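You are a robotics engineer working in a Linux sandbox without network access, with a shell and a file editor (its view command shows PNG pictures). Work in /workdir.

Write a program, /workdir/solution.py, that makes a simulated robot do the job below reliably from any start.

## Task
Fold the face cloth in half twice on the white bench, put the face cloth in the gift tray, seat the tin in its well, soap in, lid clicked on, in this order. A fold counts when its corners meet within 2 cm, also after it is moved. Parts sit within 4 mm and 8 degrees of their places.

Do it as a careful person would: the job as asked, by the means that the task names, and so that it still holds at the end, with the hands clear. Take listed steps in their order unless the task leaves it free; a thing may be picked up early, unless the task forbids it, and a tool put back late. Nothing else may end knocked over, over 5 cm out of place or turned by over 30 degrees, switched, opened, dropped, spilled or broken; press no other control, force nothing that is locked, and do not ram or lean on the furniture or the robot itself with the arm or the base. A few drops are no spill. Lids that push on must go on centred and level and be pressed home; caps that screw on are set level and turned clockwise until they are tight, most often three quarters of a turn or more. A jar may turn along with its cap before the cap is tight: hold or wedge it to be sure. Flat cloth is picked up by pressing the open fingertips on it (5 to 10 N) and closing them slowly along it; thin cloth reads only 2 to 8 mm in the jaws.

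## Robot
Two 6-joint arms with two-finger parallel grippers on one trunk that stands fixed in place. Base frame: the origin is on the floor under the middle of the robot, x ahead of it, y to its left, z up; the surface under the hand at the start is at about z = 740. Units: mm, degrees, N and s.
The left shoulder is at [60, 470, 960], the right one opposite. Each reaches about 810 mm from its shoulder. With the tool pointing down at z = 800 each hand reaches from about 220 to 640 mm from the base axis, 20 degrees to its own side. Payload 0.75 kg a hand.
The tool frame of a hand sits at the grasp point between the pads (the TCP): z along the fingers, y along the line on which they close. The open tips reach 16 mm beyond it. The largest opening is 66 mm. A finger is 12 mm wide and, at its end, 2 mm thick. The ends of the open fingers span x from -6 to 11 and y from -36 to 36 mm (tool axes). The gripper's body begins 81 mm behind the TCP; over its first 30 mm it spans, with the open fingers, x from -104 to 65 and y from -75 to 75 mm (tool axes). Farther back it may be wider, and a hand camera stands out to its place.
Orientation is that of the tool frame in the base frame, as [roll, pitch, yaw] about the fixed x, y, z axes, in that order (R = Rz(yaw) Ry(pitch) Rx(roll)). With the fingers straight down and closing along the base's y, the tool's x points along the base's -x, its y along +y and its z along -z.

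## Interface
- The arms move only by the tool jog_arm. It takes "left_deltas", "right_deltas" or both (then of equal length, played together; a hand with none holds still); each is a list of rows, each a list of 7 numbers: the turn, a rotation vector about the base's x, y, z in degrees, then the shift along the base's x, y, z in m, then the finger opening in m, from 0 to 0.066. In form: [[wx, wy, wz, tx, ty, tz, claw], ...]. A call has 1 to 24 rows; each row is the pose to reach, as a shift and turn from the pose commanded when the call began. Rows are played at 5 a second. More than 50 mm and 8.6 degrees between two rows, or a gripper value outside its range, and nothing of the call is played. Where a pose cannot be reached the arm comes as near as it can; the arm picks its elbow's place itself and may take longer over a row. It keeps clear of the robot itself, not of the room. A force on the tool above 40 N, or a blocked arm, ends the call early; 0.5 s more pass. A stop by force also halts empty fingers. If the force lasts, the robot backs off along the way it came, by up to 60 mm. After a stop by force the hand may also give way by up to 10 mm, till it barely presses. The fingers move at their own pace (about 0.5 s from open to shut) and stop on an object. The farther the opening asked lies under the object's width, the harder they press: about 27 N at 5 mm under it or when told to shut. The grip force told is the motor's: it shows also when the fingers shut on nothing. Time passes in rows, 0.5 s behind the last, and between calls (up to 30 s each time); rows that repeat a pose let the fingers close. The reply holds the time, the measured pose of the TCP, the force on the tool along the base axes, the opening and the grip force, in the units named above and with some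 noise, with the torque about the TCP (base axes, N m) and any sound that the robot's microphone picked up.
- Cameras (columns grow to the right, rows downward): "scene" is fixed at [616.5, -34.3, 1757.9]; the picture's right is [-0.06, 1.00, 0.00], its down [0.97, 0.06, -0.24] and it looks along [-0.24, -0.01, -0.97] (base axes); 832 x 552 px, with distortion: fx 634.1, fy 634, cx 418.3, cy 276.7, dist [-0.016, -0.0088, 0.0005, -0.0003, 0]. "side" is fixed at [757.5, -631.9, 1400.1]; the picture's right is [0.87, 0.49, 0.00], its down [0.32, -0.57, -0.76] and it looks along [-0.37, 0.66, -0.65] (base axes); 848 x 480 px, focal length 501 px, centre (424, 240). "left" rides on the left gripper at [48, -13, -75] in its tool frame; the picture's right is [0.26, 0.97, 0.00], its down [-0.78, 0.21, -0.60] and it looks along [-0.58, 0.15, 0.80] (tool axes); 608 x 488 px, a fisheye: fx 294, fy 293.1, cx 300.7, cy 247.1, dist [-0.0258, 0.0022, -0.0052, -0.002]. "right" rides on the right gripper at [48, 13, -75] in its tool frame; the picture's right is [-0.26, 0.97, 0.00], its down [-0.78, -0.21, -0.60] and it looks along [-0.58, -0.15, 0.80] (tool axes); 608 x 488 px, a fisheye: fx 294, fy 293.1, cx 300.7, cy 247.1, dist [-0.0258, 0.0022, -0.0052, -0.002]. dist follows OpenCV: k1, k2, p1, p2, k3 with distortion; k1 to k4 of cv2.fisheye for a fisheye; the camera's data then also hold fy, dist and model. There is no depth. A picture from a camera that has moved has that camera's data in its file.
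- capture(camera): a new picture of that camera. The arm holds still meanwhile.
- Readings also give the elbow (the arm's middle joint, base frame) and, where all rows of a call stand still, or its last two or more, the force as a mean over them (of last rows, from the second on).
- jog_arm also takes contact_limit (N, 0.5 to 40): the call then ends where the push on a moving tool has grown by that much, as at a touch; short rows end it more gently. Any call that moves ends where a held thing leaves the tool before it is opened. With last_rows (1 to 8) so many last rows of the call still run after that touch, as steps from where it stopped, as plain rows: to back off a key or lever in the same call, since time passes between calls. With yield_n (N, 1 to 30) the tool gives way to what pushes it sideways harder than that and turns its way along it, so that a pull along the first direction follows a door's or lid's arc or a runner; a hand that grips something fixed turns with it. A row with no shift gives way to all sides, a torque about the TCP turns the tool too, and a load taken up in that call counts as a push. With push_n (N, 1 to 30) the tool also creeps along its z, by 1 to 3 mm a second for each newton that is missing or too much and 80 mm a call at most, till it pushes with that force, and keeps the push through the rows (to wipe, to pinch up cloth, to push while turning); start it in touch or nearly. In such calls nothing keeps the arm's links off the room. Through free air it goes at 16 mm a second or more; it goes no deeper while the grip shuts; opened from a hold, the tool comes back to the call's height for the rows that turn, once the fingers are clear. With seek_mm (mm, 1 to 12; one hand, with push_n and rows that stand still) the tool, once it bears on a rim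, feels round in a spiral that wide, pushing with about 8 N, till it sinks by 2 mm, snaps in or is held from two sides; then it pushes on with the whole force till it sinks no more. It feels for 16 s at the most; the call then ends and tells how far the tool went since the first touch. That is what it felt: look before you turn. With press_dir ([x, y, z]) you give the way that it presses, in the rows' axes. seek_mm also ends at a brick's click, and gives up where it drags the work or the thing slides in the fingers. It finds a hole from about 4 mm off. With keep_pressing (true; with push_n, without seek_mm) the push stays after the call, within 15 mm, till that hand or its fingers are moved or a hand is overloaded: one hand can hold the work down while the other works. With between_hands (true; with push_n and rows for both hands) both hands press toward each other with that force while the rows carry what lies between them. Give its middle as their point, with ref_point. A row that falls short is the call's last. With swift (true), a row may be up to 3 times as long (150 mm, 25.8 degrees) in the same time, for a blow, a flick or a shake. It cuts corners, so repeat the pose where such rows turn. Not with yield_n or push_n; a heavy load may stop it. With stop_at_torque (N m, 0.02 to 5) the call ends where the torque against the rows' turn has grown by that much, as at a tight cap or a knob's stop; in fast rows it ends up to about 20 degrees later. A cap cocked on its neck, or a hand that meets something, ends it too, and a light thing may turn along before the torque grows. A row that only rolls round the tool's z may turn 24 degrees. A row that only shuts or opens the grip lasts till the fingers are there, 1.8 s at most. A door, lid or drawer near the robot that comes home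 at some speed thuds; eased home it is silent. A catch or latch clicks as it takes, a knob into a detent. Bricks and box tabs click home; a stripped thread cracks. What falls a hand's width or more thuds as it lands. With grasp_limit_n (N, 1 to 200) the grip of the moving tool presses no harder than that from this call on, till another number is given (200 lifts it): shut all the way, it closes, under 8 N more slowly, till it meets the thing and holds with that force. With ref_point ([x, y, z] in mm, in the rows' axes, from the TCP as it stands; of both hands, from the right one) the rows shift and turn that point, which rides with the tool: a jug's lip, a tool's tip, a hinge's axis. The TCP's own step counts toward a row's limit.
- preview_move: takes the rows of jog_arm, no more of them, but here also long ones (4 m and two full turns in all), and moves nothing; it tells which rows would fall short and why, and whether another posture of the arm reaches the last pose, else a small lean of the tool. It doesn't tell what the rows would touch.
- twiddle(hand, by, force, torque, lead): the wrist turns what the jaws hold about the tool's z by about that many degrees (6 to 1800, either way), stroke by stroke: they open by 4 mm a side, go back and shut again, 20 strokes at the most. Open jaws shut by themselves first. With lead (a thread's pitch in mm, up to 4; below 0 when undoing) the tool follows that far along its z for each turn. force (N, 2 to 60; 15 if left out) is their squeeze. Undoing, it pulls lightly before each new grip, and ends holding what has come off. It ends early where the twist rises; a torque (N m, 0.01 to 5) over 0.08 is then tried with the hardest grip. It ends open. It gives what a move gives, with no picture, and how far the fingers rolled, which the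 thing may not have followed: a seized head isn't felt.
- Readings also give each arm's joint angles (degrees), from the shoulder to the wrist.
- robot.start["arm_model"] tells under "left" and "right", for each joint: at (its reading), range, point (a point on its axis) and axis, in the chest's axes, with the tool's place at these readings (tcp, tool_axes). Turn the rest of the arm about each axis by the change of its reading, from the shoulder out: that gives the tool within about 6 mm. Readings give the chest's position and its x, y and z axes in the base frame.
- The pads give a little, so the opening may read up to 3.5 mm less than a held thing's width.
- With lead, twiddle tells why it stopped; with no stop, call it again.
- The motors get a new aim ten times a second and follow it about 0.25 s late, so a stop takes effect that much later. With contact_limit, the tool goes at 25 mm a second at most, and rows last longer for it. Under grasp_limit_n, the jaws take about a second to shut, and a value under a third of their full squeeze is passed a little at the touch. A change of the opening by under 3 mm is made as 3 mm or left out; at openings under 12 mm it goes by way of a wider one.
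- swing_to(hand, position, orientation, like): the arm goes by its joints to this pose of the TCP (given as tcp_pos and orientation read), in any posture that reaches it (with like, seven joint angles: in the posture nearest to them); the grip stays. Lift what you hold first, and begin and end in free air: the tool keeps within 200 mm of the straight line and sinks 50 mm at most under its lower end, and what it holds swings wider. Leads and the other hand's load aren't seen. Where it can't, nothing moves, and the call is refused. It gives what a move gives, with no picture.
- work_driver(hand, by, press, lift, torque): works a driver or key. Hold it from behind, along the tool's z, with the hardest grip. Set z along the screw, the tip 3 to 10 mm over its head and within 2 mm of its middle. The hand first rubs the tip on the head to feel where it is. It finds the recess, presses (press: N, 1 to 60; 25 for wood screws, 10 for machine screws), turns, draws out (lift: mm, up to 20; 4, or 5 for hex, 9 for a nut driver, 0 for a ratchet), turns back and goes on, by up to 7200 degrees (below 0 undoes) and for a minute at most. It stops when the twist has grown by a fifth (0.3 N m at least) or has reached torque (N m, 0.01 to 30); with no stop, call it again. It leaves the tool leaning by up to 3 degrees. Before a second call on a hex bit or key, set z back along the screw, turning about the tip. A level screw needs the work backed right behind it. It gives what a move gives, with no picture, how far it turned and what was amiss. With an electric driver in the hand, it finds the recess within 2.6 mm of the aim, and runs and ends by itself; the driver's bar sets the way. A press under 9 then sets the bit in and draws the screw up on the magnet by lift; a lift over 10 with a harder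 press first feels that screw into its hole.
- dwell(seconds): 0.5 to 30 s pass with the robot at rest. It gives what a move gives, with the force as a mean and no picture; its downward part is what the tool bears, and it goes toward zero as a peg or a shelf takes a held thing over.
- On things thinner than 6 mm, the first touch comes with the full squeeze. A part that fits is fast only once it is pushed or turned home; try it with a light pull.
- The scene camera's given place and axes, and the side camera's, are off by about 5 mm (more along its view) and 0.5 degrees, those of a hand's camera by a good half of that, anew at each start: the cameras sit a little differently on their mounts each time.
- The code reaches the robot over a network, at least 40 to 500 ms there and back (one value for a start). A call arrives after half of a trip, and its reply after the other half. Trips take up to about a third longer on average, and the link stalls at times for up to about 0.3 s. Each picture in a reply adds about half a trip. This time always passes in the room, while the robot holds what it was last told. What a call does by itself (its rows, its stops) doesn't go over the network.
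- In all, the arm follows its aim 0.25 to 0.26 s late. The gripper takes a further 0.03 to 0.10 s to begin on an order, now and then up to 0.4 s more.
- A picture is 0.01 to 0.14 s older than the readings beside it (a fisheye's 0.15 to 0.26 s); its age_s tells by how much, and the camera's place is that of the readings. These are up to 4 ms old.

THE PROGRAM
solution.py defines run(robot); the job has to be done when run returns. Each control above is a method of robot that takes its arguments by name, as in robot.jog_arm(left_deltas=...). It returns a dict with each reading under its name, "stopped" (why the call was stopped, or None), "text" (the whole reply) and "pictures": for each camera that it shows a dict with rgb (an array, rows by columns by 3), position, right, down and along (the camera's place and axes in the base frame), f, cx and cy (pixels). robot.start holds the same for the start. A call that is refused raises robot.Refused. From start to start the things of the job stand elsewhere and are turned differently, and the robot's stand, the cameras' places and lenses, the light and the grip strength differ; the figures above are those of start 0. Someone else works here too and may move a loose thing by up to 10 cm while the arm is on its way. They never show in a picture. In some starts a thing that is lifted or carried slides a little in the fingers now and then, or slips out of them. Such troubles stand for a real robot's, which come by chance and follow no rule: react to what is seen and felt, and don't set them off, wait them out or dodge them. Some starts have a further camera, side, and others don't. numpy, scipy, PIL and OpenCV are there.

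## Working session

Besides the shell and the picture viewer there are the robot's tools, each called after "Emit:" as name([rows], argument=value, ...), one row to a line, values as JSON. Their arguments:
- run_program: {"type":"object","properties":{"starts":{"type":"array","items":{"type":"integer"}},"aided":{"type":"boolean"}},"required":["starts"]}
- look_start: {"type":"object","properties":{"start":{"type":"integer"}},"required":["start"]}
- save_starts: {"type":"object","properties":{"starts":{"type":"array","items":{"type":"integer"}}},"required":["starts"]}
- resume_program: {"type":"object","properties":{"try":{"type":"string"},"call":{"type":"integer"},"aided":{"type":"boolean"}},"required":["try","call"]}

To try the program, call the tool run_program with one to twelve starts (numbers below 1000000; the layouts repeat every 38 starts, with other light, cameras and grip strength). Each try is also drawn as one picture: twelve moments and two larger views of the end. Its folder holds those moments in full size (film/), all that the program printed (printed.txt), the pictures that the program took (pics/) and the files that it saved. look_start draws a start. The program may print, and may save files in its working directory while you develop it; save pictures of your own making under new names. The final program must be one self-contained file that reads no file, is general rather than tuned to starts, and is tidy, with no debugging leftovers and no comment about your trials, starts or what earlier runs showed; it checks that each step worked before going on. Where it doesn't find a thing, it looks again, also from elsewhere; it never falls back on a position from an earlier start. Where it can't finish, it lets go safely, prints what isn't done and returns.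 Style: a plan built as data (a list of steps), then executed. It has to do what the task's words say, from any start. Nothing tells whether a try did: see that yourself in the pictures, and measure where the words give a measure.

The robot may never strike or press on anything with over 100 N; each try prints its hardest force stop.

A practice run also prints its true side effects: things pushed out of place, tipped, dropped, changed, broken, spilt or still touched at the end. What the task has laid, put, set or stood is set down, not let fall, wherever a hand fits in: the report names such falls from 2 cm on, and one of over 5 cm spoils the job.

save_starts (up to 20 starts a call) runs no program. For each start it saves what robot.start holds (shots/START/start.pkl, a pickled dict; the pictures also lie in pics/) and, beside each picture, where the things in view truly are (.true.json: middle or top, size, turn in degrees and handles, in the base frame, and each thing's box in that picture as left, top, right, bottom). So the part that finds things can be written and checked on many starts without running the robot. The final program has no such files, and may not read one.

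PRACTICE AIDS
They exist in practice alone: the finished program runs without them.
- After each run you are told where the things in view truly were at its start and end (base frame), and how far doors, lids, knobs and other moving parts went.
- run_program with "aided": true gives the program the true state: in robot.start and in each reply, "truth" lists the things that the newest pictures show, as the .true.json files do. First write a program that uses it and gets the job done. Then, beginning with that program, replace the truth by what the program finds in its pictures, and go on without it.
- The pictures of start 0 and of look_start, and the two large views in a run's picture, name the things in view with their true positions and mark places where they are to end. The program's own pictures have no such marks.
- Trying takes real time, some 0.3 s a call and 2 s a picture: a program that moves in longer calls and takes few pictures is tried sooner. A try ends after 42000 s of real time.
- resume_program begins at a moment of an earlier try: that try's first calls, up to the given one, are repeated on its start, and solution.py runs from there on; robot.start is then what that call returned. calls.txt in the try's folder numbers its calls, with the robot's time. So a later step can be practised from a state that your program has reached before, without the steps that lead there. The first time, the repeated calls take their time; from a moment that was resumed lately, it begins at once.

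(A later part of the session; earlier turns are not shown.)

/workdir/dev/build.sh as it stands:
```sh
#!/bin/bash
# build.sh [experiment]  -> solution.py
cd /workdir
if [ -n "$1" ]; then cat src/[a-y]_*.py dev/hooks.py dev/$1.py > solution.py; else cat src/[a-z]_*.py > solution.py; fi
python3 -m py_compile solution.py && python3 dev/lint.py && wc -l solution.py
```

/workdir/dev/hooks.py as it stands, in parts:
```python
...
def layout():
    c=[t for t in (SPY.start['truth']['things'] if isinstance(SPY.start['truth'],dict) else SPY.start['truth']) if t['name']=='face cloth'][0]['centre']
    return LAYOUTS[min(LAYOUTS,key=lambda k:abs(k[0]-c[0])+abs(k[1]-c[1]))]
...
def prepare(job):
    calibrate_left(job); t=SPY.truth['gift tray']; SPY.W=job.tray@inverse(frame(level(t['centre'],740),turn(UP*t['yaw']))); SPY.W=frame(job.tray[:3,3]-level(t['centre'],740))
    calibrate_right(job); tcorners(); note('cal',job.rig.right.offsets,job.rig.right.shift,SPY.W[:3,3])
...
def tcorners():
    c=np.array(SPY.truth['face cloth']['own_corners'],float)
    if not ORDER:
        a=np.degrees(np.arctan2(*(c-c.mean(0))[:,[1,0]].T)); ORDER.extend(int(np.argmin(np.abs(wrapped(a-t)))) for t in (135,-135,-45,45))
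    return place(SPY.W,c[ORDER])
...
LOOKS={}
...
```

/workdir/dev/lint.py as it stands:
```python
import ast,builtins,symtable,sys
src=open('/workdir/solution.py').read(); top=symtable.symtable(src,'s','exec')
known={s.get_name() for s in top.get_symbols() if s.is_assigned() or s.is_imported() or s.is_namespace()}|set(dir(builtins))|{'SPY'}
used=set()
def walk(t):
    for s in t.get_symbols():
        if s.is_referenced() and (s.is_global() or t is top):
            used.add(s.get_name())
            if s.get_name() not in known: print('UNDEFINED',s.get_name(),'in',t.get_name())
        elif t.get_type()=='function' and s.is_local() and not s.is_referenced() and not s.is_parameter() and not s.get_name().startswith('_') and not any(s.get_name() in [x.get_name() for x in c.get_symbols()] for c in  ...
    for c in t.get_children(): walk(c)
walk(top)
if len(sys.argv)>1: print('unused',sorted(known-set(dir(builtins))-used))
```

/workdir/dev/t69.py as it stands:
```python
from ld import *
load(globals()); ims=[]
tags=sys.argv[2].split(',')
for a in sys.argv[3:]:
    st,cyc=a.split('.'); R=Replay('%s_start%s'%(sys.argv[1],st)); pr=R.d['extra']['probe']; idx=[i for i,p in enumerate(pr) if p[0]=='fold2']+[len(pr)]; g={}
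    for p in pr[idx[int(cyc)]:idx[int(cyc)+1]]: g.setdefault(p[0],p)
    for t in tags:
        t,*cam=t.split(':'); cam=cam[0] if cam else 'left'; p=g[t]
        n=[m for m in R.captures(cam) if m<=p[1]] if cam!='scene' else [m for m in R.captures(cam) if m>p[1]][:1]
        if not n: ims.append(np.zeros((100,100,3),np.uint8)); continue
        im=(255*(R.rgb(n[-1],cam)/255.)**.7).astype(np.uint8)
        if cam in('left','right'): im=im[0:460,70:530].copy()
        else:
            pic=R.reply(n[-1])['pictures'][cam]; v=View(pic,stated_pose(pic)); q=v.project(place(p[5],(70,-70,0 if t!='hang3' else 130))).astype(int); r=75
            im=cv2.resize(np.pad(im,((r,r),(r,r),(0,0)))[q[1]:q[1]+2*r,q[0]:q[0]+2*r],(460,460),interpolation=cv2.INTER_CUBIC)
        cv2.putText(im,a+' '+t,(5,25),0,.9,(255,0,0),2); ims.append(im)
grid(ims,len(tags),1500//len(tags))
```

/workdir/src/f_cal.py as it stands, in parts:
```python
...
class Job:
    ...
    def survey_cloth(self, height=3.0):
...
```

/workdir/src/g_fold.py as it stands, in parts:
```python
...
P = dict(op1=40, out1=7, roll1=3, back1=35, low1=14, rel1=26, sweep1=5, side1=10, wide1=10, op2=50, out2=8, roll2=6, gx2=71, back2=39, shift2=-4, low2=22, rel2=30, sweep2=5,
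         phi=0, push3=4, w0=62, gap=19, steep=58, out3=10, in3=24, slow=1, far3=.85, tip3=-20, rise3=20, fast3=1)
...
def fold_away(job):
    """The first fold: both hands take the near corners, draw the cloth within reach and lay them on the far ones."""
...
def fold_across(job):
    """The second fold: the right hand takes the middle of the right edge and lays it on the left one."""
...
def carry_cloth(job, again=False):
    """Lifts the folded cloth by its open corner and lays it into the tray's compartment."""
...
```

```bash
cd /workdir; python3 dev/t69.py 031 pinch3,hang3,down3,open3,carried,carried:scene 78.0 81.0 76.0 97.0 79.0
```

```text
(no output)
```

View /workdir/dev/img/a.png

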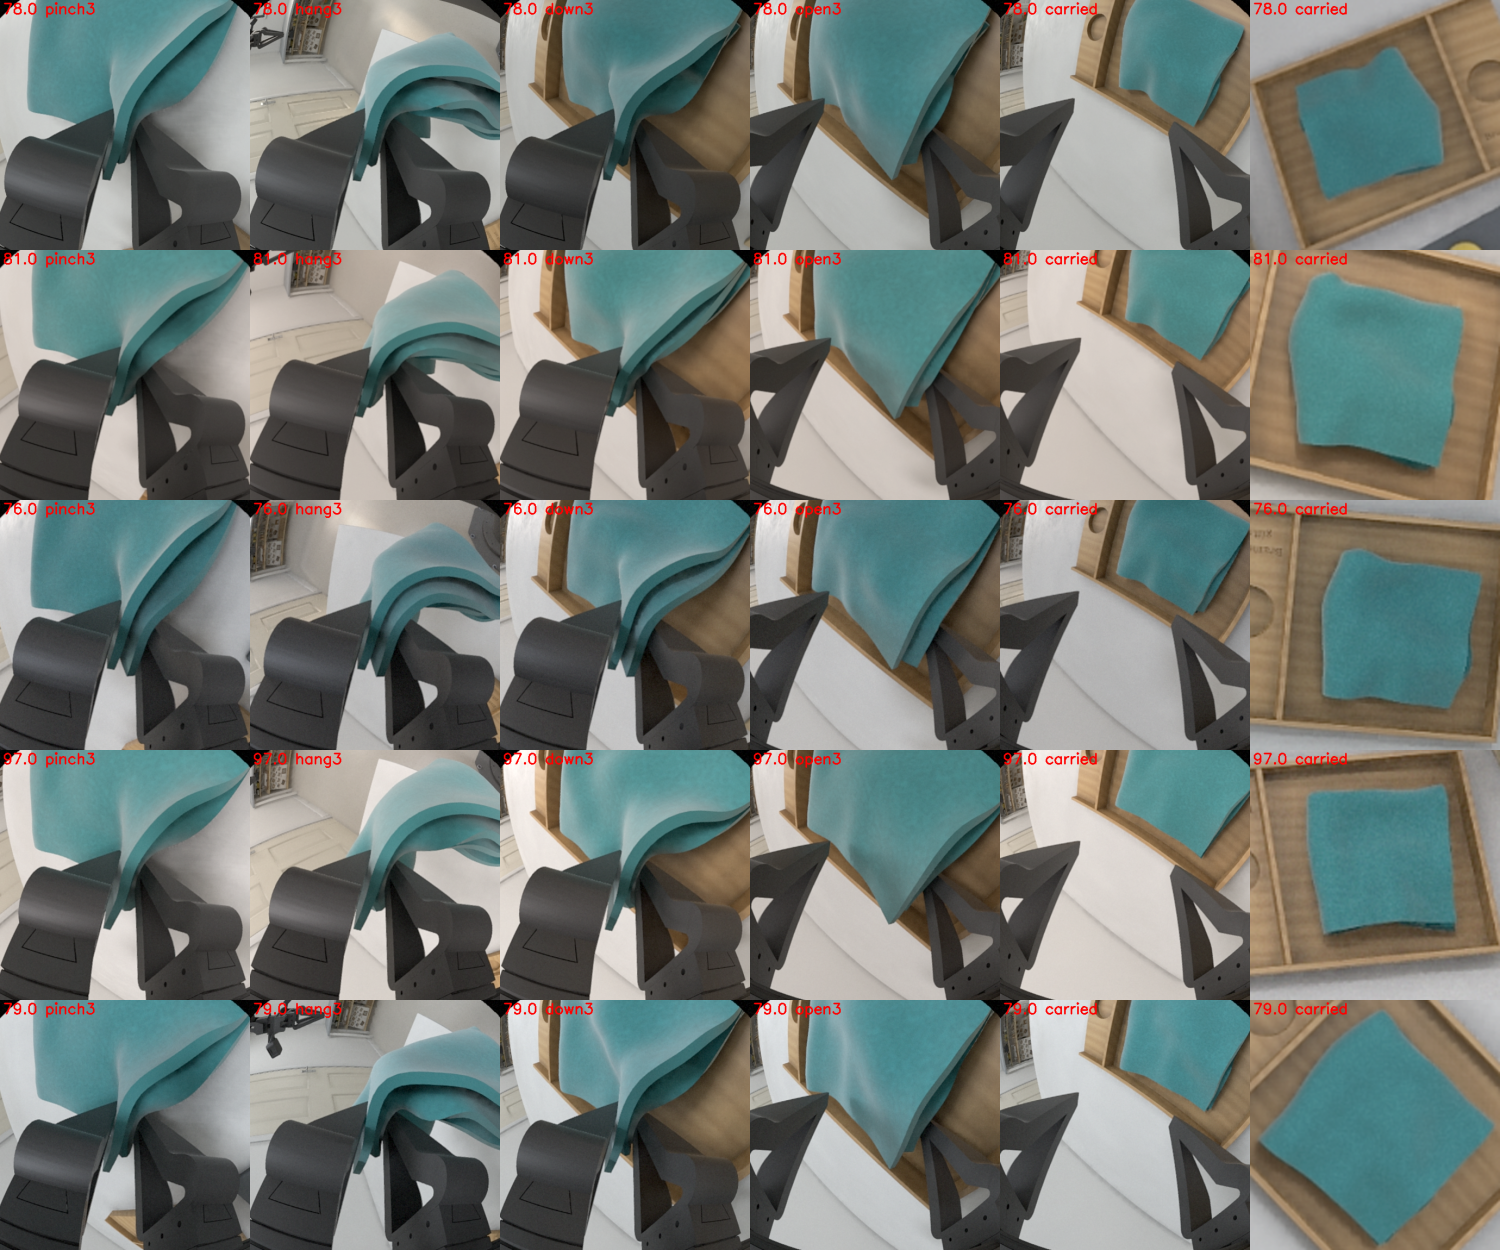

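```bash
cd /workdir
cat > dev/x17.py <<'E'
LOOKS.update(pinch3=['left'],hang3=['left'],down3=['left'],open3=['left'],carried=['left'])
STARTS=[0,2,3,4,5,9,12,13,16,21,26,31]
VARIANTS=[dict(gap=14,w0=62,out3=10),dict(gap=15,w0=66,out3=8),dict(gap=18,w0=66,out3=8)]
def experiment(job):
    i=STARTS.index(layout())
    prepare(job); fold_away(job); fold_across(job)
    for cycle in range(3):
        P.update(VARIANTS[(i+i//3)%3],tip3=-22,rise3=24)
        carry_cloth(job,cycle>0)
        c=tcorners()
        if np.linalg.norm(c[:,None,:2]-c[:,:2],axis=2).max()>40: break
    job.survey_cloth()
E
dev/build.sh x17; PP="tip3=-22,rise3=24,gap=15,w0=66,out3=8" python3 dev/m11.py 0 3 5 21
```

```text
1673 solution.py
0:425,22   3:425,22 [11]  5:474,50 [10]  21:425,50 [6]  
```

Emit:
run_program(starts=[76,78,79,80,81,85,88,89,92,97,102,107], aided=true)

```text
start 76: the program ran to its end; ended at 233 s after 123 calls; force stops 0; side effects: none; picture: runs/032_start76/film.png
truly, at the start (base frame, mm): face cloth middle [528.0, -172.0, 743.0], its own corners [[333.0, -66.0, 743.0], [420.0, -355.0, 743.0], [713.0, -274.0, 743.0], [626.0, 15.0, 743.0]], 100% lying open; white bench top [680.0, 190.0, 740.0], turned -90.0 degrees; gift tray top [572.0, 248.0, 745.0], turned -95.0 degrees; gift tray middle [569.0, 210.0, 754.0], turned -95.0 degrees; soap tin middle [330.0, 313.0, 760.0], turned -129.0 degrees; round soap middle [366.0, 205.0, 758.0], turned 90.0 degrees; soap tin lid middle [318.0, 130.0, 752.0], turned -172.0 degrees; tin board middle [366.0, 205.0, 743.0], turned -90.0 degrees; folded yellow t-shirt middle [503.0, 556.0, 775.0], turned -89.0 degrees; folded yellow t-shirt middle [520.0, 561.0, 755.0], turned -91.0 degrees; shirt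 board middle [510.0, 560.0, 743.0], turned -90.0 degrees
truly, at the end (base frame, mm): face cloth middle [569.0, 249.0, 764.0], its own corners [[653.0, 295.0, 748.0], [647.0, 298.0, 754.0], [654.0, 290.0, 763.0], [641.0, 286.0, 748.0]], 24% lying open; white bench top [680.0, 190.0, 740.0], turned -90.0 degrees; gift tray top [572.0, 248.0, 745.0], turned -95.0 degrees; gift tray middle [568.0, 210.0, 754.0], turned -95.0 degrees; soap tin middle [330.0, 313.0, 760.0], turned -129.0 degrees; round soap middle [366.0, 205.0, 758.0], turned 90.0 degrees; soap tin lid middle [318.0, 130.0, 752.0], turned -172.0 degrees; folded yellow t-shirt middle [503.0, 556.0, 775.0], turned -89.0 degrees; folded yellow t-shirt middle [520.0, 561.0, 755.0], turned -91.0 degrees; shirt board middle [510.0, 560.0, 743.0], turned -90.0 degrees; tin board middle [366.0, 205.0, 743.0], turned -90.0 degrees
f11 c15 f15 c14 f14 c15

start 78: the program ran to its end; ended at 242 s after 127 calls; force stops 0; side effects: none; picture: runs/032_start78/film.png
truly, at the start (base frame, mm): face cloth middle [535.0, -55.0, 743.0], its own corners [[354.0, 73.0, 743.0], [406.0, -224.0, 743.0], [706.0, -178.0, 743.0], [654.0, 119.0, 743.0]], 100% lying open; white bench top [680.0, 290.0, 740.0], turned -90.0 degrees; gift tray top [560.0, 337.0, 745.0], turned -95.0 degrees; gift tray middle [557.0, 300.0, 754.0], turned -95.0 degrees; soap tin middle [366.0, 395.0, 760.0], turned 90.0 degrees; round soap middle [366.0, 305.0, 758.0], turned 90.0 degrees; soap tin lid middle [340.0, 192.0, 752.0], turned 126.0 degrees; tin board middle [366.0, 305.0, 743.0], turned -90.0 degrees; folded yellow t-shirt middle [504.0, 656.0, 775.0], turned -89.0 degrees; folded yellow t-shirt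 middle [521.0, 661.0, 755.0], turned -91.0 degrees; shirt board middle [510.0, 660.0, 743.0], turned -90.0 degrees
truly, at the end (base frame, mm): face cloth middle [556.0, 337.0, 762.0], its own corners [[624.0, 412.0, 748.0], [628.0, 403.0, 752.0], [639.0, 391.0, 757.0], [602.0, 403.0, 748.0]], 27% lying open; white bench top [680.0, 290.0, 740.0], turned -90.0 degrees; gift tray top [560.0, 337.0, 745.0], turned -95.0 degrees; gift tray middle [557.0, 300.0, 754.0], turned -95.0 degrees; soap tin middle [366.0, 395.0, 760.0], turned 90.0 degrees; round soap middle [366.0, 305.0, 758.0], turned 90.0 degrees; soap tin lid middle [340.0, 192.0, 752.0], turned 126.0 degrees; tin board middle [366.0, 305.0, 743.0], turned -90.0 degrees; folded yellow t-shirt middle [504.0, 656.0, 775.0], turned -89.0 degrees; folded yellow t-shirt middle [521.0, 661.0, 755.0], turned -91.0 degrees; shirt board middle [510.0, 660.0, 743.0], turned -90.0 degrees
f12 c17 f17 c31 f31 c38

start 79: the program ran to its end; ended at 269 s after 126 calls; force stops 0; side effects: none; picture: runs/032_start79/film.png
truly, at the start (base frame, mm): face cloth middle [547.0, -192.0, 743.0], its own corners [[358.0, -77.0, 743.0], [430.0, -370.0, 743.0], [726.0, -303.0, 743.0], [654.0, -10.0, 743.0]], 100% lying open; white bench top [680.0, 190.0, 740.0], turned -90.0 degrees; gift tray top [585.0, 233.0, 745.0], turned -105.0 degrees; gift tray middle [576.0, 197.0, 754.0], turned -105.0 degrees; soap tin middle [311.0, 336.0, 758.0], turned 29.0 degrees; round soap middle [366.0, 205.0, 758.0], turned 90.0 degrees; soap tin lid middle [332.0, 109.0, 752.0], turned -157.0 degrees; tin board middle [366.0, 205.0, 743.0], turned -90.0 degrees; folded yellow t-shirt middle [504.0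, 556.0, 775.0], turned -89.0 degrees
truly, at the end (base frame, mm): face cloth middle [576.0, 233.0, 765.0], its own corners [[665.0, 278.0, 748.0], [661.0, 272.0, 756.0], [669.0, 263.0, 762.0], [651.0, 265.0, 748.0]], 25% lying open; white bench top [680.0, 190.0, 740.0], turned -90.0 degrees; gift tray top [585.0, 233.0, 745.0], turned -105.0 degrees; gift tray middle [576.0, 196.0, 754.0], turned -105.0 degrees; soap tin middle [311.0, 336.0, 758.0], turned 29.0 degrees; round soap middle [366.0, 205.0, 758.0], turned 90.0 degrees; soap tin lid middle [332.0, 109.0, 752.0], turned -157.0 degrees; folded yellow t-shirt middle [504.0, 556.0, 775.0], turned -89.0 degrees; folded yellow t-shirt middle [521.0, 561.0, 755.0], turned -91.0 degrees; shirt board middle [510.0, 560.0, 743.0], turned -90.0 degrees; tin board middle [366.0, 205.0, 743.0], turned -90.0 degrees
f11 c16 f16 c24 f24 c19

start 80: the program ran to its end; ended at 219 s after 131 calls; force stops 0; side effects: none; picture: runs/032_start80/film.png
truly, at the start (base frame, mm): face cloth middle [502.0, -126.0, 743.0], its own corners [[343.0, 29.0, 743.0], [348.0, -273.0, 743.0], [652.0, -274.0, 743.0], [647.0, 28.0, 743.0]], 100% lying open; white bench top [680.0, 290.0, 740.0], turned -90.0 degrees; gift tray top [564.0, 348.0, 745.0], turned -90.0 degrees; gift tray middle [564.0, 311.0, 754.0], turned -90.0 degrees; soap tin middle [352.0, 421.0, 760.0], turned 68.0 degrees; round soap middle [366.0, 305.0, 758.0], turned 90.0 degrees; soap tin lid middle [331.0, 190.0, 752.0], turned 15.0 degrees; tin board middle [366.0, 305.0, 743.0], turned -90.0 degrees; folded yellow t-shirt middle [503.0, 656.0, 775.0], turned -89.0 degrees; folded yellow t-shirt middle [520.0, 661.0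, 755.0], turned -91.0 degrees; shirt board middle [510.0, 660.0, 743.0], turned -90.0 degrees
truly, at the end (base frame, mm): face cloth middle [573.0, 337.0, 759.0], its own corners [[633.0, 423.0, 748.0], [639.0, 414.0, 758.0], [642.0, 410.0, 765.0], [630.0, 404.0, 748.0]], 27% lying open; white bench top [680.0, 290.0, 740.0], turned -90.0 degrees; gift tray top [565.0, 348.0, 745.0], turned -90.0 degrees; gift tray middle [564.0, 311.0, 754.0], turned -90.0 degrees; soap tin middle [352.0, 421.0, 760.0], turned 68.0 degrees; round soap middle [366.0, 305.0, 758.0], turned 90.0 degrees; soap tin lid middle [331.0, 190.0, 752.0], turned 15.0 degrees; tin board middle [366.0, 305.0, 743.0], turned -90.0 degrees; folded yellow t-shirt middle [503.0, 656.0, 775.0], turned -89.0 degrees; folded yellow t-shirt middle [520.0, 661.0, 755.0], turned -91.0 degrees; shirt board middle [510.0, 660.0, 743.0], turned -90.0 degrees
f15 c14 f14 c19 f19 c19

start 81: the program ran to its end; ended at 244 s after 130 calls; force stops 0; side effects: none; picture: runs/032_start81/film.png
truly, at the start (base frame, mm): face cloth middle [569.0, -114.0, 743.0], its own corners [[411.0, 41.0, 743.0], [414.0, -261.0, 743.0], [718.0, -263.0, 743.0], [714.0, 39.0, 743.0]], 100% lying open; white bench top [730.0, 290.0, 740.0], turned -90.0 degrees; gift tray top [622.0, 327.0, 745.0], turned -88.0 degrees; gift tray middle [623.0, 290.0, 754.0], turned -88.0 degrees; soap tin middle [409.0, 383.0, 760.0], turned 87.0 degrees; round soap middle [404.0, 293.0, 758.0], turned 87.0 degrees; soap tin lid middle [399.0, 203.0, 752.0], turned 87.0 degrees; tin board middle [404.0, 293.0, 743.0], turned -93.0 degrees; folded yellow t-shirt middle [553.0, 656.0, 775.0], turned -89.0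 degrees; folded yellow t-shirt middle [570.0, 661.0, 755.0], turned -91.0 degrees; shirt board middle [560.0, 660.0, 743.0], turned -90.0 degrees
truly, at the end (base frame, mm): face cloth middle [615.0, 326.0, 763.0], its own corners [[687.0, 398.0, 748.0], [678.0, 398.0, 755.0], [685.0, 397.0, 761.0], [660.0, 393.0, 748.0]], 24% lying open; white bench top [730.0, 290.0, 740.0], turned -90.0 degrees; gift tray top [621.0, 327.0, 745.0], turned -88.0 degrees; gift tray middle [622.0, 289.0, 754.0], turned -88.0 degrees; soap tin middle [409.0, 383.0, 760.0], turned 87.0 degrees; round soap middle [404.0, 293.0, 758.0], turned 87.0 degrees; soap tin lid middle [399.0, 203.0, 752.0], turned 87.0 degrees; tin board middle [404.0, 293.0, 743.0], turned -93.0 degrees; folded yellow t-shirt middle [553.0, 656.0, 775.0], turned -89.0 degrees; folded yellow t-shirt middle [570.0, 661.0, 755.0], turned -91.0 degrees; shirt board middle [560.0, 660.0, 743.0], turned -90.0 degrees
f11 c13 f13 c24 f24 c27

start 85: the program ran to its end; ended at 261 s after 131 calls; force stops 0; side effects: none; picture: runs/032_start85/film.png
truly, at the start (base frame, mm): face cloth middle [456.0, -69.0, 743.0], its own corners [[299.0, 87.0, 743.0], [300.0, -215.0, 743.0], [604.0, -219.0, 743.0], [602.0, 83.0, 743.0]], 100% lying open; white bench top [630.0, 290.0, 740.0], turned -90.0 degrees; gift tray top [520.0, 356.0, 745.0], turned -91.0 degrees; gift tray middle [519.0, 318.0, 754.0], turned -91.0 degrees; soap tin middle [289.0, 445.0, 759.0], turned -29.0 degrees; round soap middle [316.0, 305.0, 758.0], turned 90.0 degrees; soap tin lid middle [274.0, 185.0, 751.0], turned -123.0 degrees; tin board middle [316.0, 305.0, 743.0], turned -90.0 degrees; folded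 yellow t-shirt middle [453.0, 656.0, 775.0], turned -89.0 degrees; folded yellow t-shirt middle [470.0, 661.0, 755.0], turned -91.0 degrees; shirt board middle [460.0, 660.0, 743.0], turned -90.0 degrees
truly, at the end (base frame, mm): face cloth middle [512.0, 359.0, 764.0], its own corners [[592.0, 417.0, 748.0], [588.0, 419.0, 753.0], [601.0, 405.0, 759.0], [567.0, 410.0, 748.0]], 25% lying open; white bench top [630.0, 290.0, 740.0], turned -90.0 degrees; gift tray top [520.0, 356.0, 745.0], turned -91.0 degrees; gift tray middle [519.0, 318.0, 754.0], turned -91.0 degrees; soap tin middle [289.0, 445.0, 759.0], turned -29.0 degrees; round soap middle [316.0, 305.0, 758.0], turned 90.0 degrees; soap tin lid middle [274.0, 185.0, 751.0], turned -123.0 degrees; folded yellow t-shirt middle [453.0, 656.0, 775.0], turned -89.0 degrees; tin board middle [316.0, 305.0, 743.0], turned -90.0 degrees; folded yellow t-shirt middle [470.0, 661.0, 755.0], turned -91.0 degrees; shirt board middle [460.0, 660.0, 743.0], turned -90.0 degrees
f19 c29 f29 c29 f29 c34

start 88: the program ran to its end; ended at 244 s after 127 calls; force stops 0; side effects: none; picture: runs/032_start88/film.png
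truly, at the start (base frame, mm): face cloth middle [496.0, -126.0, 743.0], its own corners [[314.0, 1.0, 743.0], [368.0, -296.0, 743.0], [668.0, -248.0, 743.0], [614.0, 49.0, 743.0]], 100% lying open; white bench top [680.0, 240.0, 740.0], turned -90.0 degrees; gift tray top [584.0, 297.0, 745.0], turned -96.0 degrees; gift tray middle [580.0, 259.0, 754.0], turned -96.0 degrees; soap tin middle [366.0, 345.0, 760.0], turned 90.0 degrees; round soap middle [366.0, 255.0, 758.0], turned 90.0 degrees; soap tin lid middle [332.0, 175.0, 752.0], turned -69.0 degrees; tin board middle [366.0, 255.0, 743.0], turned -90.0 degrees; folded yellow t-shirt middle [503.0, 606.0, 775.0], turned -89.0 degrees; folded yellow t-shirt middle [520.0, 611.0, 755.0], turned -91.0 degrees; shirt board middle [510.0, 610.0, 743.0], turned -90.0 degrees
truly, at the end (base frame, mm): face cloth middle [576.0, 297.0, 764.0], its own corners [[648.0, 365.0, 750.0], [648.0, 365.0, 766.0], [659.0, 356.0, 775.0], [630.0, 349.0, 747.0]], 25% lying open; white bench top [680.0, 240.0, 740.0], turned -90.0 degrees; gift tray top [584.0, 296.0, 745.0], turned -96.0 degrees; gift tray middle [580.0, 259.0, 754.0], turned -96.0 degrees; soap tin middle [366.0, 345.0, 760.0], turned 90.0 degrees; round soap middle [366.0, 255.0, 758.0], turned 90.0 degrees; soap tin lid middle [332.0, 175.0, 752.0], turned -69.0 degrees; folded yellow t-shirt middle [503.0, 606.0, 775.0], turned -89.0 degrees; folded yellow t-shirt middle [520.0, 611.0, 755.0], turned -91.0 degrees; shirt board middle [510.0, 610.0, 743.0], turned -90.0 degrees; tin board middle [366.0, 255.0, 743.0], turned -90.0 degrees
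f14 c18 f18 c24 f24 c29

start 89: the program ran to its end; ended at 229 s after 122 calls; force stops 0; side effects: none; picture: runs/032_start89/film.png
truly, at the start (base frame, mm): face cloth middle [450.0, -85.0, 743.0], its own corners [[250.0, 11.0, 743.0], [351.0, -274.0, 743.0], [639.0, -177.0, 743.0], [538.0, 107.0, 743.0]], 100% lying open; white bench top [630.0, 290.0, 740.0], turned -90.0 degrees; gift tray top [539.0, 345.0, 745.0], turned -96.0 degrees; gift tray middle [534.0, 308.0, 754.0], turned -96.0 degrees; soap tin middle [283.0, 389.0, 760.0], turned 67.0 degrees; round soap middle [313.0, 312.0, 758.0], turned 89.0 degrees; soap tin lid middle [292.0, 196.0, 752.0], turned 141.0 degrees; tin board middle [313.0, 312.0, 743.0], turned -91.0 degrees; folded yellow t-shirt middle [454.0, 656.0, 775.0], turned -89.0 degrees; folded yellow t-shirt middle [471.0, 661.0, 755.0], turned -91.0 degrees; shirt board middle [460.0, 660.0, 743.0], turned -90.0 degrees
truly, at the end (base frame, mm): face cloth middle [542.0, 342.0, 763.0], its own corners [[614.0, 408.0, 748.0], [615.0, 404.0, 754.0], [624.0, 394.0, 760.0], [592.0, 411.0, 748.0]], 25% lying open; white bench top [630.0, 290.0, 740.0], turned -90.0 degrees; gift tray top [539.0, 345.0, 745.0], turned -96.0 degrees; gift tray middle [534.0, 308.0, 754.0], turned -96.0 degrees; soap tin middle [283.0, 389.0, 760.0], turned 67.0 degrees; round soap middle [313.0, 312.0, 758.0], turned 89.0 degrees; soap tin lid middle [292.0, 196.0, 752.0], turned 141.0 degrees; folded yellow t-shirt middle [454.0, 656.0, 775.0], turned -89.0 degrees; tin board middle [313.0, 312.0, 743.0], turned -91.0 degrees; folded yellow t-shirt middle [471.0, 661.0, 755.0], turned -91.0 degrees; shirt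 board middle [460.0, 660.0, 743.0], turned -90.0 degrees
f10 c15 f15 c17 f17 c36

start 92: the program ran to its end; ended at 218 s after 133 calls; force stops 0; side effects: none; picture: runs/032_start92/film.png
truly, at the start (base frame, mm): face cloth middle [510.0, -221.0, 743.0], its own corners [[323.0, -102.0, 743.0], [389.0, -397.0, 743.0], [687.0, -335.0, 743.0], [620.0, -41.0, 743.0]], 100% lying open; white bench top [680.0, 190.0, 740.0], turned -90.0 degrees; gift tray top [579.0, 231.0, 745.0], turned -102.0 degrees; gift tray middle [572.0, 195.0, 754.0], turned -102.0 degrees; soap tin middle [366.0, 295.0, 760.0], turned 90.0 degrees; round soap middle [366.0, 205.0, 758.0], turned 90.0 degrees; soap tin lid middle [317.0, 132.0, 751.0], turned 95.0 degrees; tin board middle [366.0, 205.0, 743.0], turned -90.0 degrees; folded yellow t-shirt middle [504.0, 556.0, 775.0], turned -89.0 degrees; folded yellow t-shirt middle [521.0, 561.0, 755.0], turned -91.0 degrees; shirt board middle [510.0, 560.0, 743.0], turned -90.0 degrees
truly, at the end (base frame, mm): face cloth middle [578.0, 231.0, 763.0], its own corners [[665.0, 275.0, 748.0], [667.0, 276.0, 753.0], [668.0, 273.0, 762.0], [645.0, 263.0, 750.0]], 25% lying open; white bench top [680.0, 190.0, 740.0], turned -90.0 degrees; gift tray top [579.0, 231.0, 745.0], turned -102.0 degrees; gift tray middle [572.0, 195.0, 754.0], turned -102.0 degrees; soap tin middle [366.0, 295.0, 760.0], turned 90.0 degrees; round soap middle [366.0, 205.0, 758.0], turned 90.0 degrees; soap tin lid middle [317.0, 132.0, 751.0], turned 95.0 degrees; folded yellow t-shirt middle [504.0, 556.0, 775.0], turned -89.0 degrees; folded yellow t-shirt middle [521.0, 561.0, 755.0], turned -91.0 degrees; shirt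 board middle [510.0, 560.0, 743.0], turned -90.0 degrees; tin board middle [366.0, 205.0, 743.0], turned -90.0 degrees
f12 c16 f16 c22 f22 c25

start 97: the program ran to its end; ended at 208 s after 125 calls; force stops 0; side effects: none; picture: runs/032_start97/film.png
truly, at the start (base frame, mm): face cloth middle [504.0, -21.0, 743.0], its own corners [[371.0, 157.0, 743.0], [328.0, -142.0, 743.0], [628.0, -191.0, 743.0], [671.0, 108.0, 743.0]], 100% lying open; white bench top [680.0, 340.0, 740.0], turned -90.0 degrees; gift tray top [582.0, 378.0, 745.0], turned -105.0 degrees; gift tray middle [573.0, 342.0, 754.0], turned -105.0 degrees; soap tin middle [313.0, 426.0, 759.0], turned -143.0 degrees; round soap middle [361.0, 349.0, 758.0], turned 91.0 degrees; soap tin lid middle [307.0, 266.0, 751.0], turned -110.0 degrees; tin board middle [361.0, 349.0, 743.0], turned -89.0 degrees; folded yellow t-shirt middle [504.0, 706.0, 775.0], turned -89.0 degrees
truly, at the end (base frame, mm): face cloth middle [582.0, 371.0, 759.0], its own corners [[671.0, 428.0, 751.0], [669.0, 425.0, 758.0], [671.0, 418.0, 767.0], [658.0, 420.0, 748.0]], 27% lying open; white bench top [680.0, 340.0, 740.0], turned -90.0 degrees; gift tray top [582.0, 378.0, 745.0], turned -105.0 degrees; gift tray middle [573.0, 342.0, 754.0], turned -105.0 degrees; soap tin middle [313.0, 426.0, 759.0], turned -143.0 degrees; round soap middle [361.0, 349.0, 758.0], turned 91.0 degrees; soap tin lid middle [307.0, 266.0, 751.0], turned -110.0 degrees; tin board middle [361.0, 349.0, 743.0], turned -89.0 degrees; folded yellow t-shirt middle [504.0, 706.0, 775.0], turned -89.0 degrees; folded yellow t-shirt middle [521.0, 711.0, 755.0], turned -91.0 degrees; shirt board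 middle [510.0, 710.0, 743.0], turned -90.0 degrees
f10 c9 f9 c10 f10 c15

start 102: the program ran to its end; ended at 211 s after 126 calls; force stops 0; side effects: none; picture: runs/032_start102/film.png
truly, at the start (base frame, mm): face cloth middle [521.0, -64.0, 743.0], its own corners [[360.0, 88.0, 743.0], [369.0, -214.0, 743.0], [673.0, -210.0, 743.0], [663.0, 92.0, 743.0]], 100% lying open; white bench top [680.0, 290.0, 740.0], turned -90.0 degrees; gift tray top [568.0, 325.0, 745.0], turned -91.0 degrees; gift tray middle [567.0, 288.0, 754.0], turned -91.0 degrees; soap tin middle [337.0, 445.0, 760.0], turned -170.0 degrees; round soap middle [355.0, 335.0, 758.0], turned 90.0 degrees; soap tin lid middle [335.0, 206.0, 752.0], turned -51.0 degrees; tin board middle [355.0, 335.0, 743.0], turned -90.0 degrees; folded yellow t-shirt middle [504.0, 656.0, 775.0], turned -89.0 degrees; folded yellow t-shirt middle [521.0, 661.0, 755.0], turned -91.0 degrees; shirt board middle [510.0, 660.0, 743.0], turned -90.0 degrees
truly, at the end (base frame, mm): face cloth middle [570.0, 317.0, 763.0], its own corners [[648.0, 380.0, 748.0], [643.0, 380.0, 754.0], [651.0, 371.0, 761.0], [626.0, 371.0, 748.0]], 25% lying open; white bench top [680.0, 290.0, 740.0], turned -90.0 degrees; gift tray top [568.0, 325.0, 745.0], turned -91.0 degrees; gift tray middle [567.0, 288.0, 754.0], turned -91.0 degrees; soap tin middle [337.0, 445.0, 760.0], turned -170.0 degrees; round soap middle [355.0, 335.0, 758.0], turned 90.0 degrees; soap tin lid middle [335.0, 206.0, 752.0], turned -51.0 degrees; tin board middle [355.0, 335.0, 743.0], turned -90.0 degrees; folded yellow t-shirt middle [504.0, 656.0, 775.0], turned -89.0 degrees; folded yellow t-shirt middle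 [521.0, 661.0, 755.0], turned -91.0 degrees; shirt board middle [510.0, 660.0, 743.0], turned -90.0 degrees
f11 c18 f18 c19 f19 c25

start 107: the program ran to its end; ended at 216 s after 124 calls; force stops 0; side effects: none; picture: runs/032_start107/film.png
truly, at the start (base frame, mm): face cloth middle [434.0, -138.0, 743.0], its own corners [[293.0, 33.0, 743.0], [265.0, -268.0, 743.0], [566.0, -302.0, 743.0], [594.0, -1.0, 743.0]], 100% lying open; white bench top [630.0, 240.0, 740.0], turned -90.0 degrees; gift tray top [518.0, 281.0, 745.0], turned -93.0 degrees; gift tray middle [516.0, 243.0, 754.0], turned -93.0 degrees; soap tin middle [284.0, 339.0, 760.0], turned 95.0 degrees; round soap middle [307.0, 265.0, 758.0], turned 86.0 degrees; soap tin lid middle [301.0, 175.0, 752.0], turned 86.0 degrees; tin board middle [307.0, 265.0, 743.0], turned -94.0 degrees; folded yellow t-shirt middle [453.0, 606.0, 775.0], turned -89.0 degrees; folded yellow t-shirt middle [470.0, 611.0, 755.0], turned -91.0 degrees; shirt board middle [460.0, 610.0, 743.0], turned -90.0 degrees
truly, at the end (base frame, mm): face cloth middle [517.0, 279.0, 761.0], its own corners [[595.0, 354.0, 749.0], [587.0, 345.0, 758.0], [594.0, 339.0, 765.0], [572.0, 346.0, 748.0]], 26% lying open; white bench top [630.0, 240.0, 740.0], turned -90.0 degrees; gift tray top [519.0, 280.0, 745.0], turned -93.0 degrees; gift tray middle [516.0, 243.0, 754.0], turned -93.0 degrees; soap tin middle [284.0, 339.0, 760.0], turned 95.0 degrees; round soap middle [307.0, 265.0, 758.0], turned 86.0 degrees; soap tin lid middle [301.0, 175.0, 752.0], turned 86.0 degrees; folded yellow t-shirt middle [453.0, 606.0, 775.0], turned -89.0 degrees; folded yellow t-shirt middle [470.0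, 611.0, 755.0], turned -91.0 degrees; shirt board middle [460.0, 610.0, 743.0], turned -90.0 degrees; tin board middle [307.0, 265.0, 743.0], turned -94.0 degrees
f13 c19 f19 c19 f19 c24
```

```bash
cd /workdir; cp src/g_fold.py dev/g_fold_032.py; python3 dev/t68.py 032 gap,w0 | cut -c1-140
```

```text
['gap', 'w0'] |st|lo z touch,down,open|w|before c3 c0 c1 (xy rel c2)|dx 3 0 1|dy 3 0 1|mean|z|spread
 14  62| 76.0|  2  31  10| 12  12| -5   5 -10   7 -10  -1| -5  -4  -1|-14  -7  -9| -5 -11|  3   8  14  21| 12  15
 14  62| 76.1|  1  27   7| 14  12| -9  -9 -14   0 -11 -10|  6   4   0| -3   1   1|  8  -6|  3   5  11  18| 15  14
 14  62| 76.2|  2  30  10| 12  11| -2 -11 -10   0 -11 -10|  7   5   3| -1  -2   2| 17  -4|  3   3   9  18| 14  15
 14  62| 85.0|  3  31  11| 12  12|-18  -7 -16  -4 -15  -3| -3  -6  -2|-14  -4  -7| -1  -2|  3   8  14  21| 20  30
 14  62| 85.1|  2  29   9| 11  10|-20 -22 -21  -9 -17 -12| 10   5   2| -5   0  -1|  6 -17|  3   3  10  14| 30  29
 14  62| 85.2|  2  28   8| 11  10|-10 -27 -17  -9 -14 -13|  6   5   1| -7  -1  -1|  9 -11|  3   3   8  14| 29  34
 14  62| 89.0|  2  29  10| 13  12|  0   3  -7  -2  -9  -2| -5  -7  -1| -9  -5  -3| -2   1|  3   7  14  22| 10  16
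 14  62| 89.1|  2  29  10| 14  12| -5  -6 -14  -7 -10  -6|  1   2   2|-11  -3  -3|  6 -11|  3   5  12  22| 16  17
 14  62| 89.2|  2  30  10| 13  12| -4 -17 -12 -11  -8  -9| -9  -1  -1|-17  -1  -1|  0 -11|  3   3   9  15| 17  36
 14  62| 97.0|  3  28   9| 11  10|  1   2  -7   2  -9   1| -6  -2   0| -7   1  -2| -1   9|  3   8  14  23| 10   9
 14  62| 97.1|  4  28   8| 13  12| -5  -5  -9   2  -9  -2|  1  -1   0| -3  -1   0|  3  -4|  3   9  14  22|  9  10
 14  62| 97.2|  3  28   8| 13  12| -4  -8 -10   1  -9  -2|  5   0   3| -5  -3  -2|  3  -6|  3   6  13  22| 10  15
 15  66| 78.0|  1  28   9| 13  12| -1   1  -9   0 -12  -4| -8  -2   1|-16  -1  -2|  3 -10|  3   8  14  20| 13  17
 15  66| 78.1|  1  28  11| 13  12| -9 -15 -11  -1 -12  -6| -1  -7   0|-15 -12  -4| -3 -21|  3   3   9  16| 17  32
 15  66| 78.2|  3  31  12| 12  11| -7 -31 -17 -14 -10 -11| -1  -3  -1| -7  -3  -1| -3 -20|  3   3   7  12| 32  39
 15  66| 80.0|  3  31  12| 10   9|  5   5  -3   3 -10   0|  3  -3   4| -8  -3  -3|  5   3|  3   4  10  22| 16  14
 15  66| 80.1|  2  27   9| 12  11|  8  -3  -6   0  -6  -3| -1  -6   0| -4  -7  -3|  6  -1|  3   3  11  22| 14  19
 15  66| 80.2|  2  32  14| 13  12|  7  -7 -12  -7  -6  -6| -1  -1   2| -5  -2   3|  3  -4|  3   3  13  20| 19  19
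 15  66| 92.0|  6  31  10| 12  11| -5   2 -12  -1 -11   0|  2  -3   2|-14  -6  -3|  1  -1|  3  14  13  22| 12  16
 15  66| 92.1|  3  30  10| 12  10| -3 -12 -15  -7  -9  -3| 17   8   3|  1   2  -1| 15  -7|  3   3   8  17| 16  22
 15  66| 92.2|  3  29  12| 13  12| 14 -12  -7  -5  -5  -4|  0   6   3| -9   2   2| 12  -4|  5   3   8  17| 22  26
 15  66|102.0|  0  32  14| 12  11|  0   1  -5   4 -11  -1| -8 -13  -2|-10 -10  -4| -2  -3|  3   7  13  21| 11  19
 15  66|102.1|  3  30  11| 12  12| -7 -10 -18  -6 -13  -6|  1   4   3| -9   2  -1|  5 -13|  3   5  12  18| 19  19
 15  66|102.2|  2  31  12| 13  12| -6 -18 -14  -5 -10  -7|  7   5   1| -7   1  -1| 16  -4|  3   3   9  16| 19  25
 18  66| 79.0|  2  33  14| 13  12| -5   4 -11   2 -10  -1| -5  -4  -1|-11  -8  -6| -3  -4|  3   8  14  22| 11  16
 18  66| 79.1|  4  30  13| 13  12|-10  -6 -15  -5 -11  -6|  1  -5   2|-15  -8  -6| -4 -17|  3   7  14  20| 16  24
 18  66| 79.2|  4  34  16| 12  12|-10 -21 -21 -13  -9 -12| 12   7   3|  3   5   2| 13 -12|  3   3  11  17| 24  19
 18  66| 81.0|  3  32  14| 12  11|  1   5  -8   5  -8  -2| -4  -5   2|-13  -7  -5| -4  -7|  3   7  14  21| 11  13
 18  66| 81.1|  3  34  16| 14  12| -3  -8 -13  -2  -6  -7| -5   6   3|-15   3  -1| -4 -15|  3   4  12  19| 13  24
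 18  66| 81.2|  3  31  12| 12  12| -9 -23  -7   1  -3  -8| 12   6   2| -2   1   1|  0 -18|  3   3  10  16| 24  27
 18  66| 88.0|  2  32  13| 12  11|  4   6  -4   4  -7  -3|-13 -14  -4|-18  -9  -5| -7  -4|  3   7  14  21| 14  18
 18  66| 88.1|  2  33  15| 14  13| -9 -12 -18  -5 -11  -8|  2   0   3|-12  -7  -5| -9 -23|  3   6  13  20| 18  25
 18  66| 88.2|  2  32  14| 11  11| -7 -24 -18 -12  -9 -13| 17  10   1| -4   0   1| -1 -21|  2   5  21  30| 25  30
 18  66|107.0|  2  31  12| 13  12|  2  11  -7   8  -7   1| -7 -12  -1|-13  -7  -7| -6 -11|  3   5  15  23| 13  19
 18  66|107.1|  1  30  12| 16  15| -5  -2 -19   3  -8  -5| -2   7   3|-13   2  -2| -2 -11|  3   6  13  21| 19  19
 18  66|107.2|  2  29  12| 14  13| -8 -14 -12   5  -6  -6|  2  -3   0| -8  -5  -1| -2 -11|  3   4  13  20| 19  24
```

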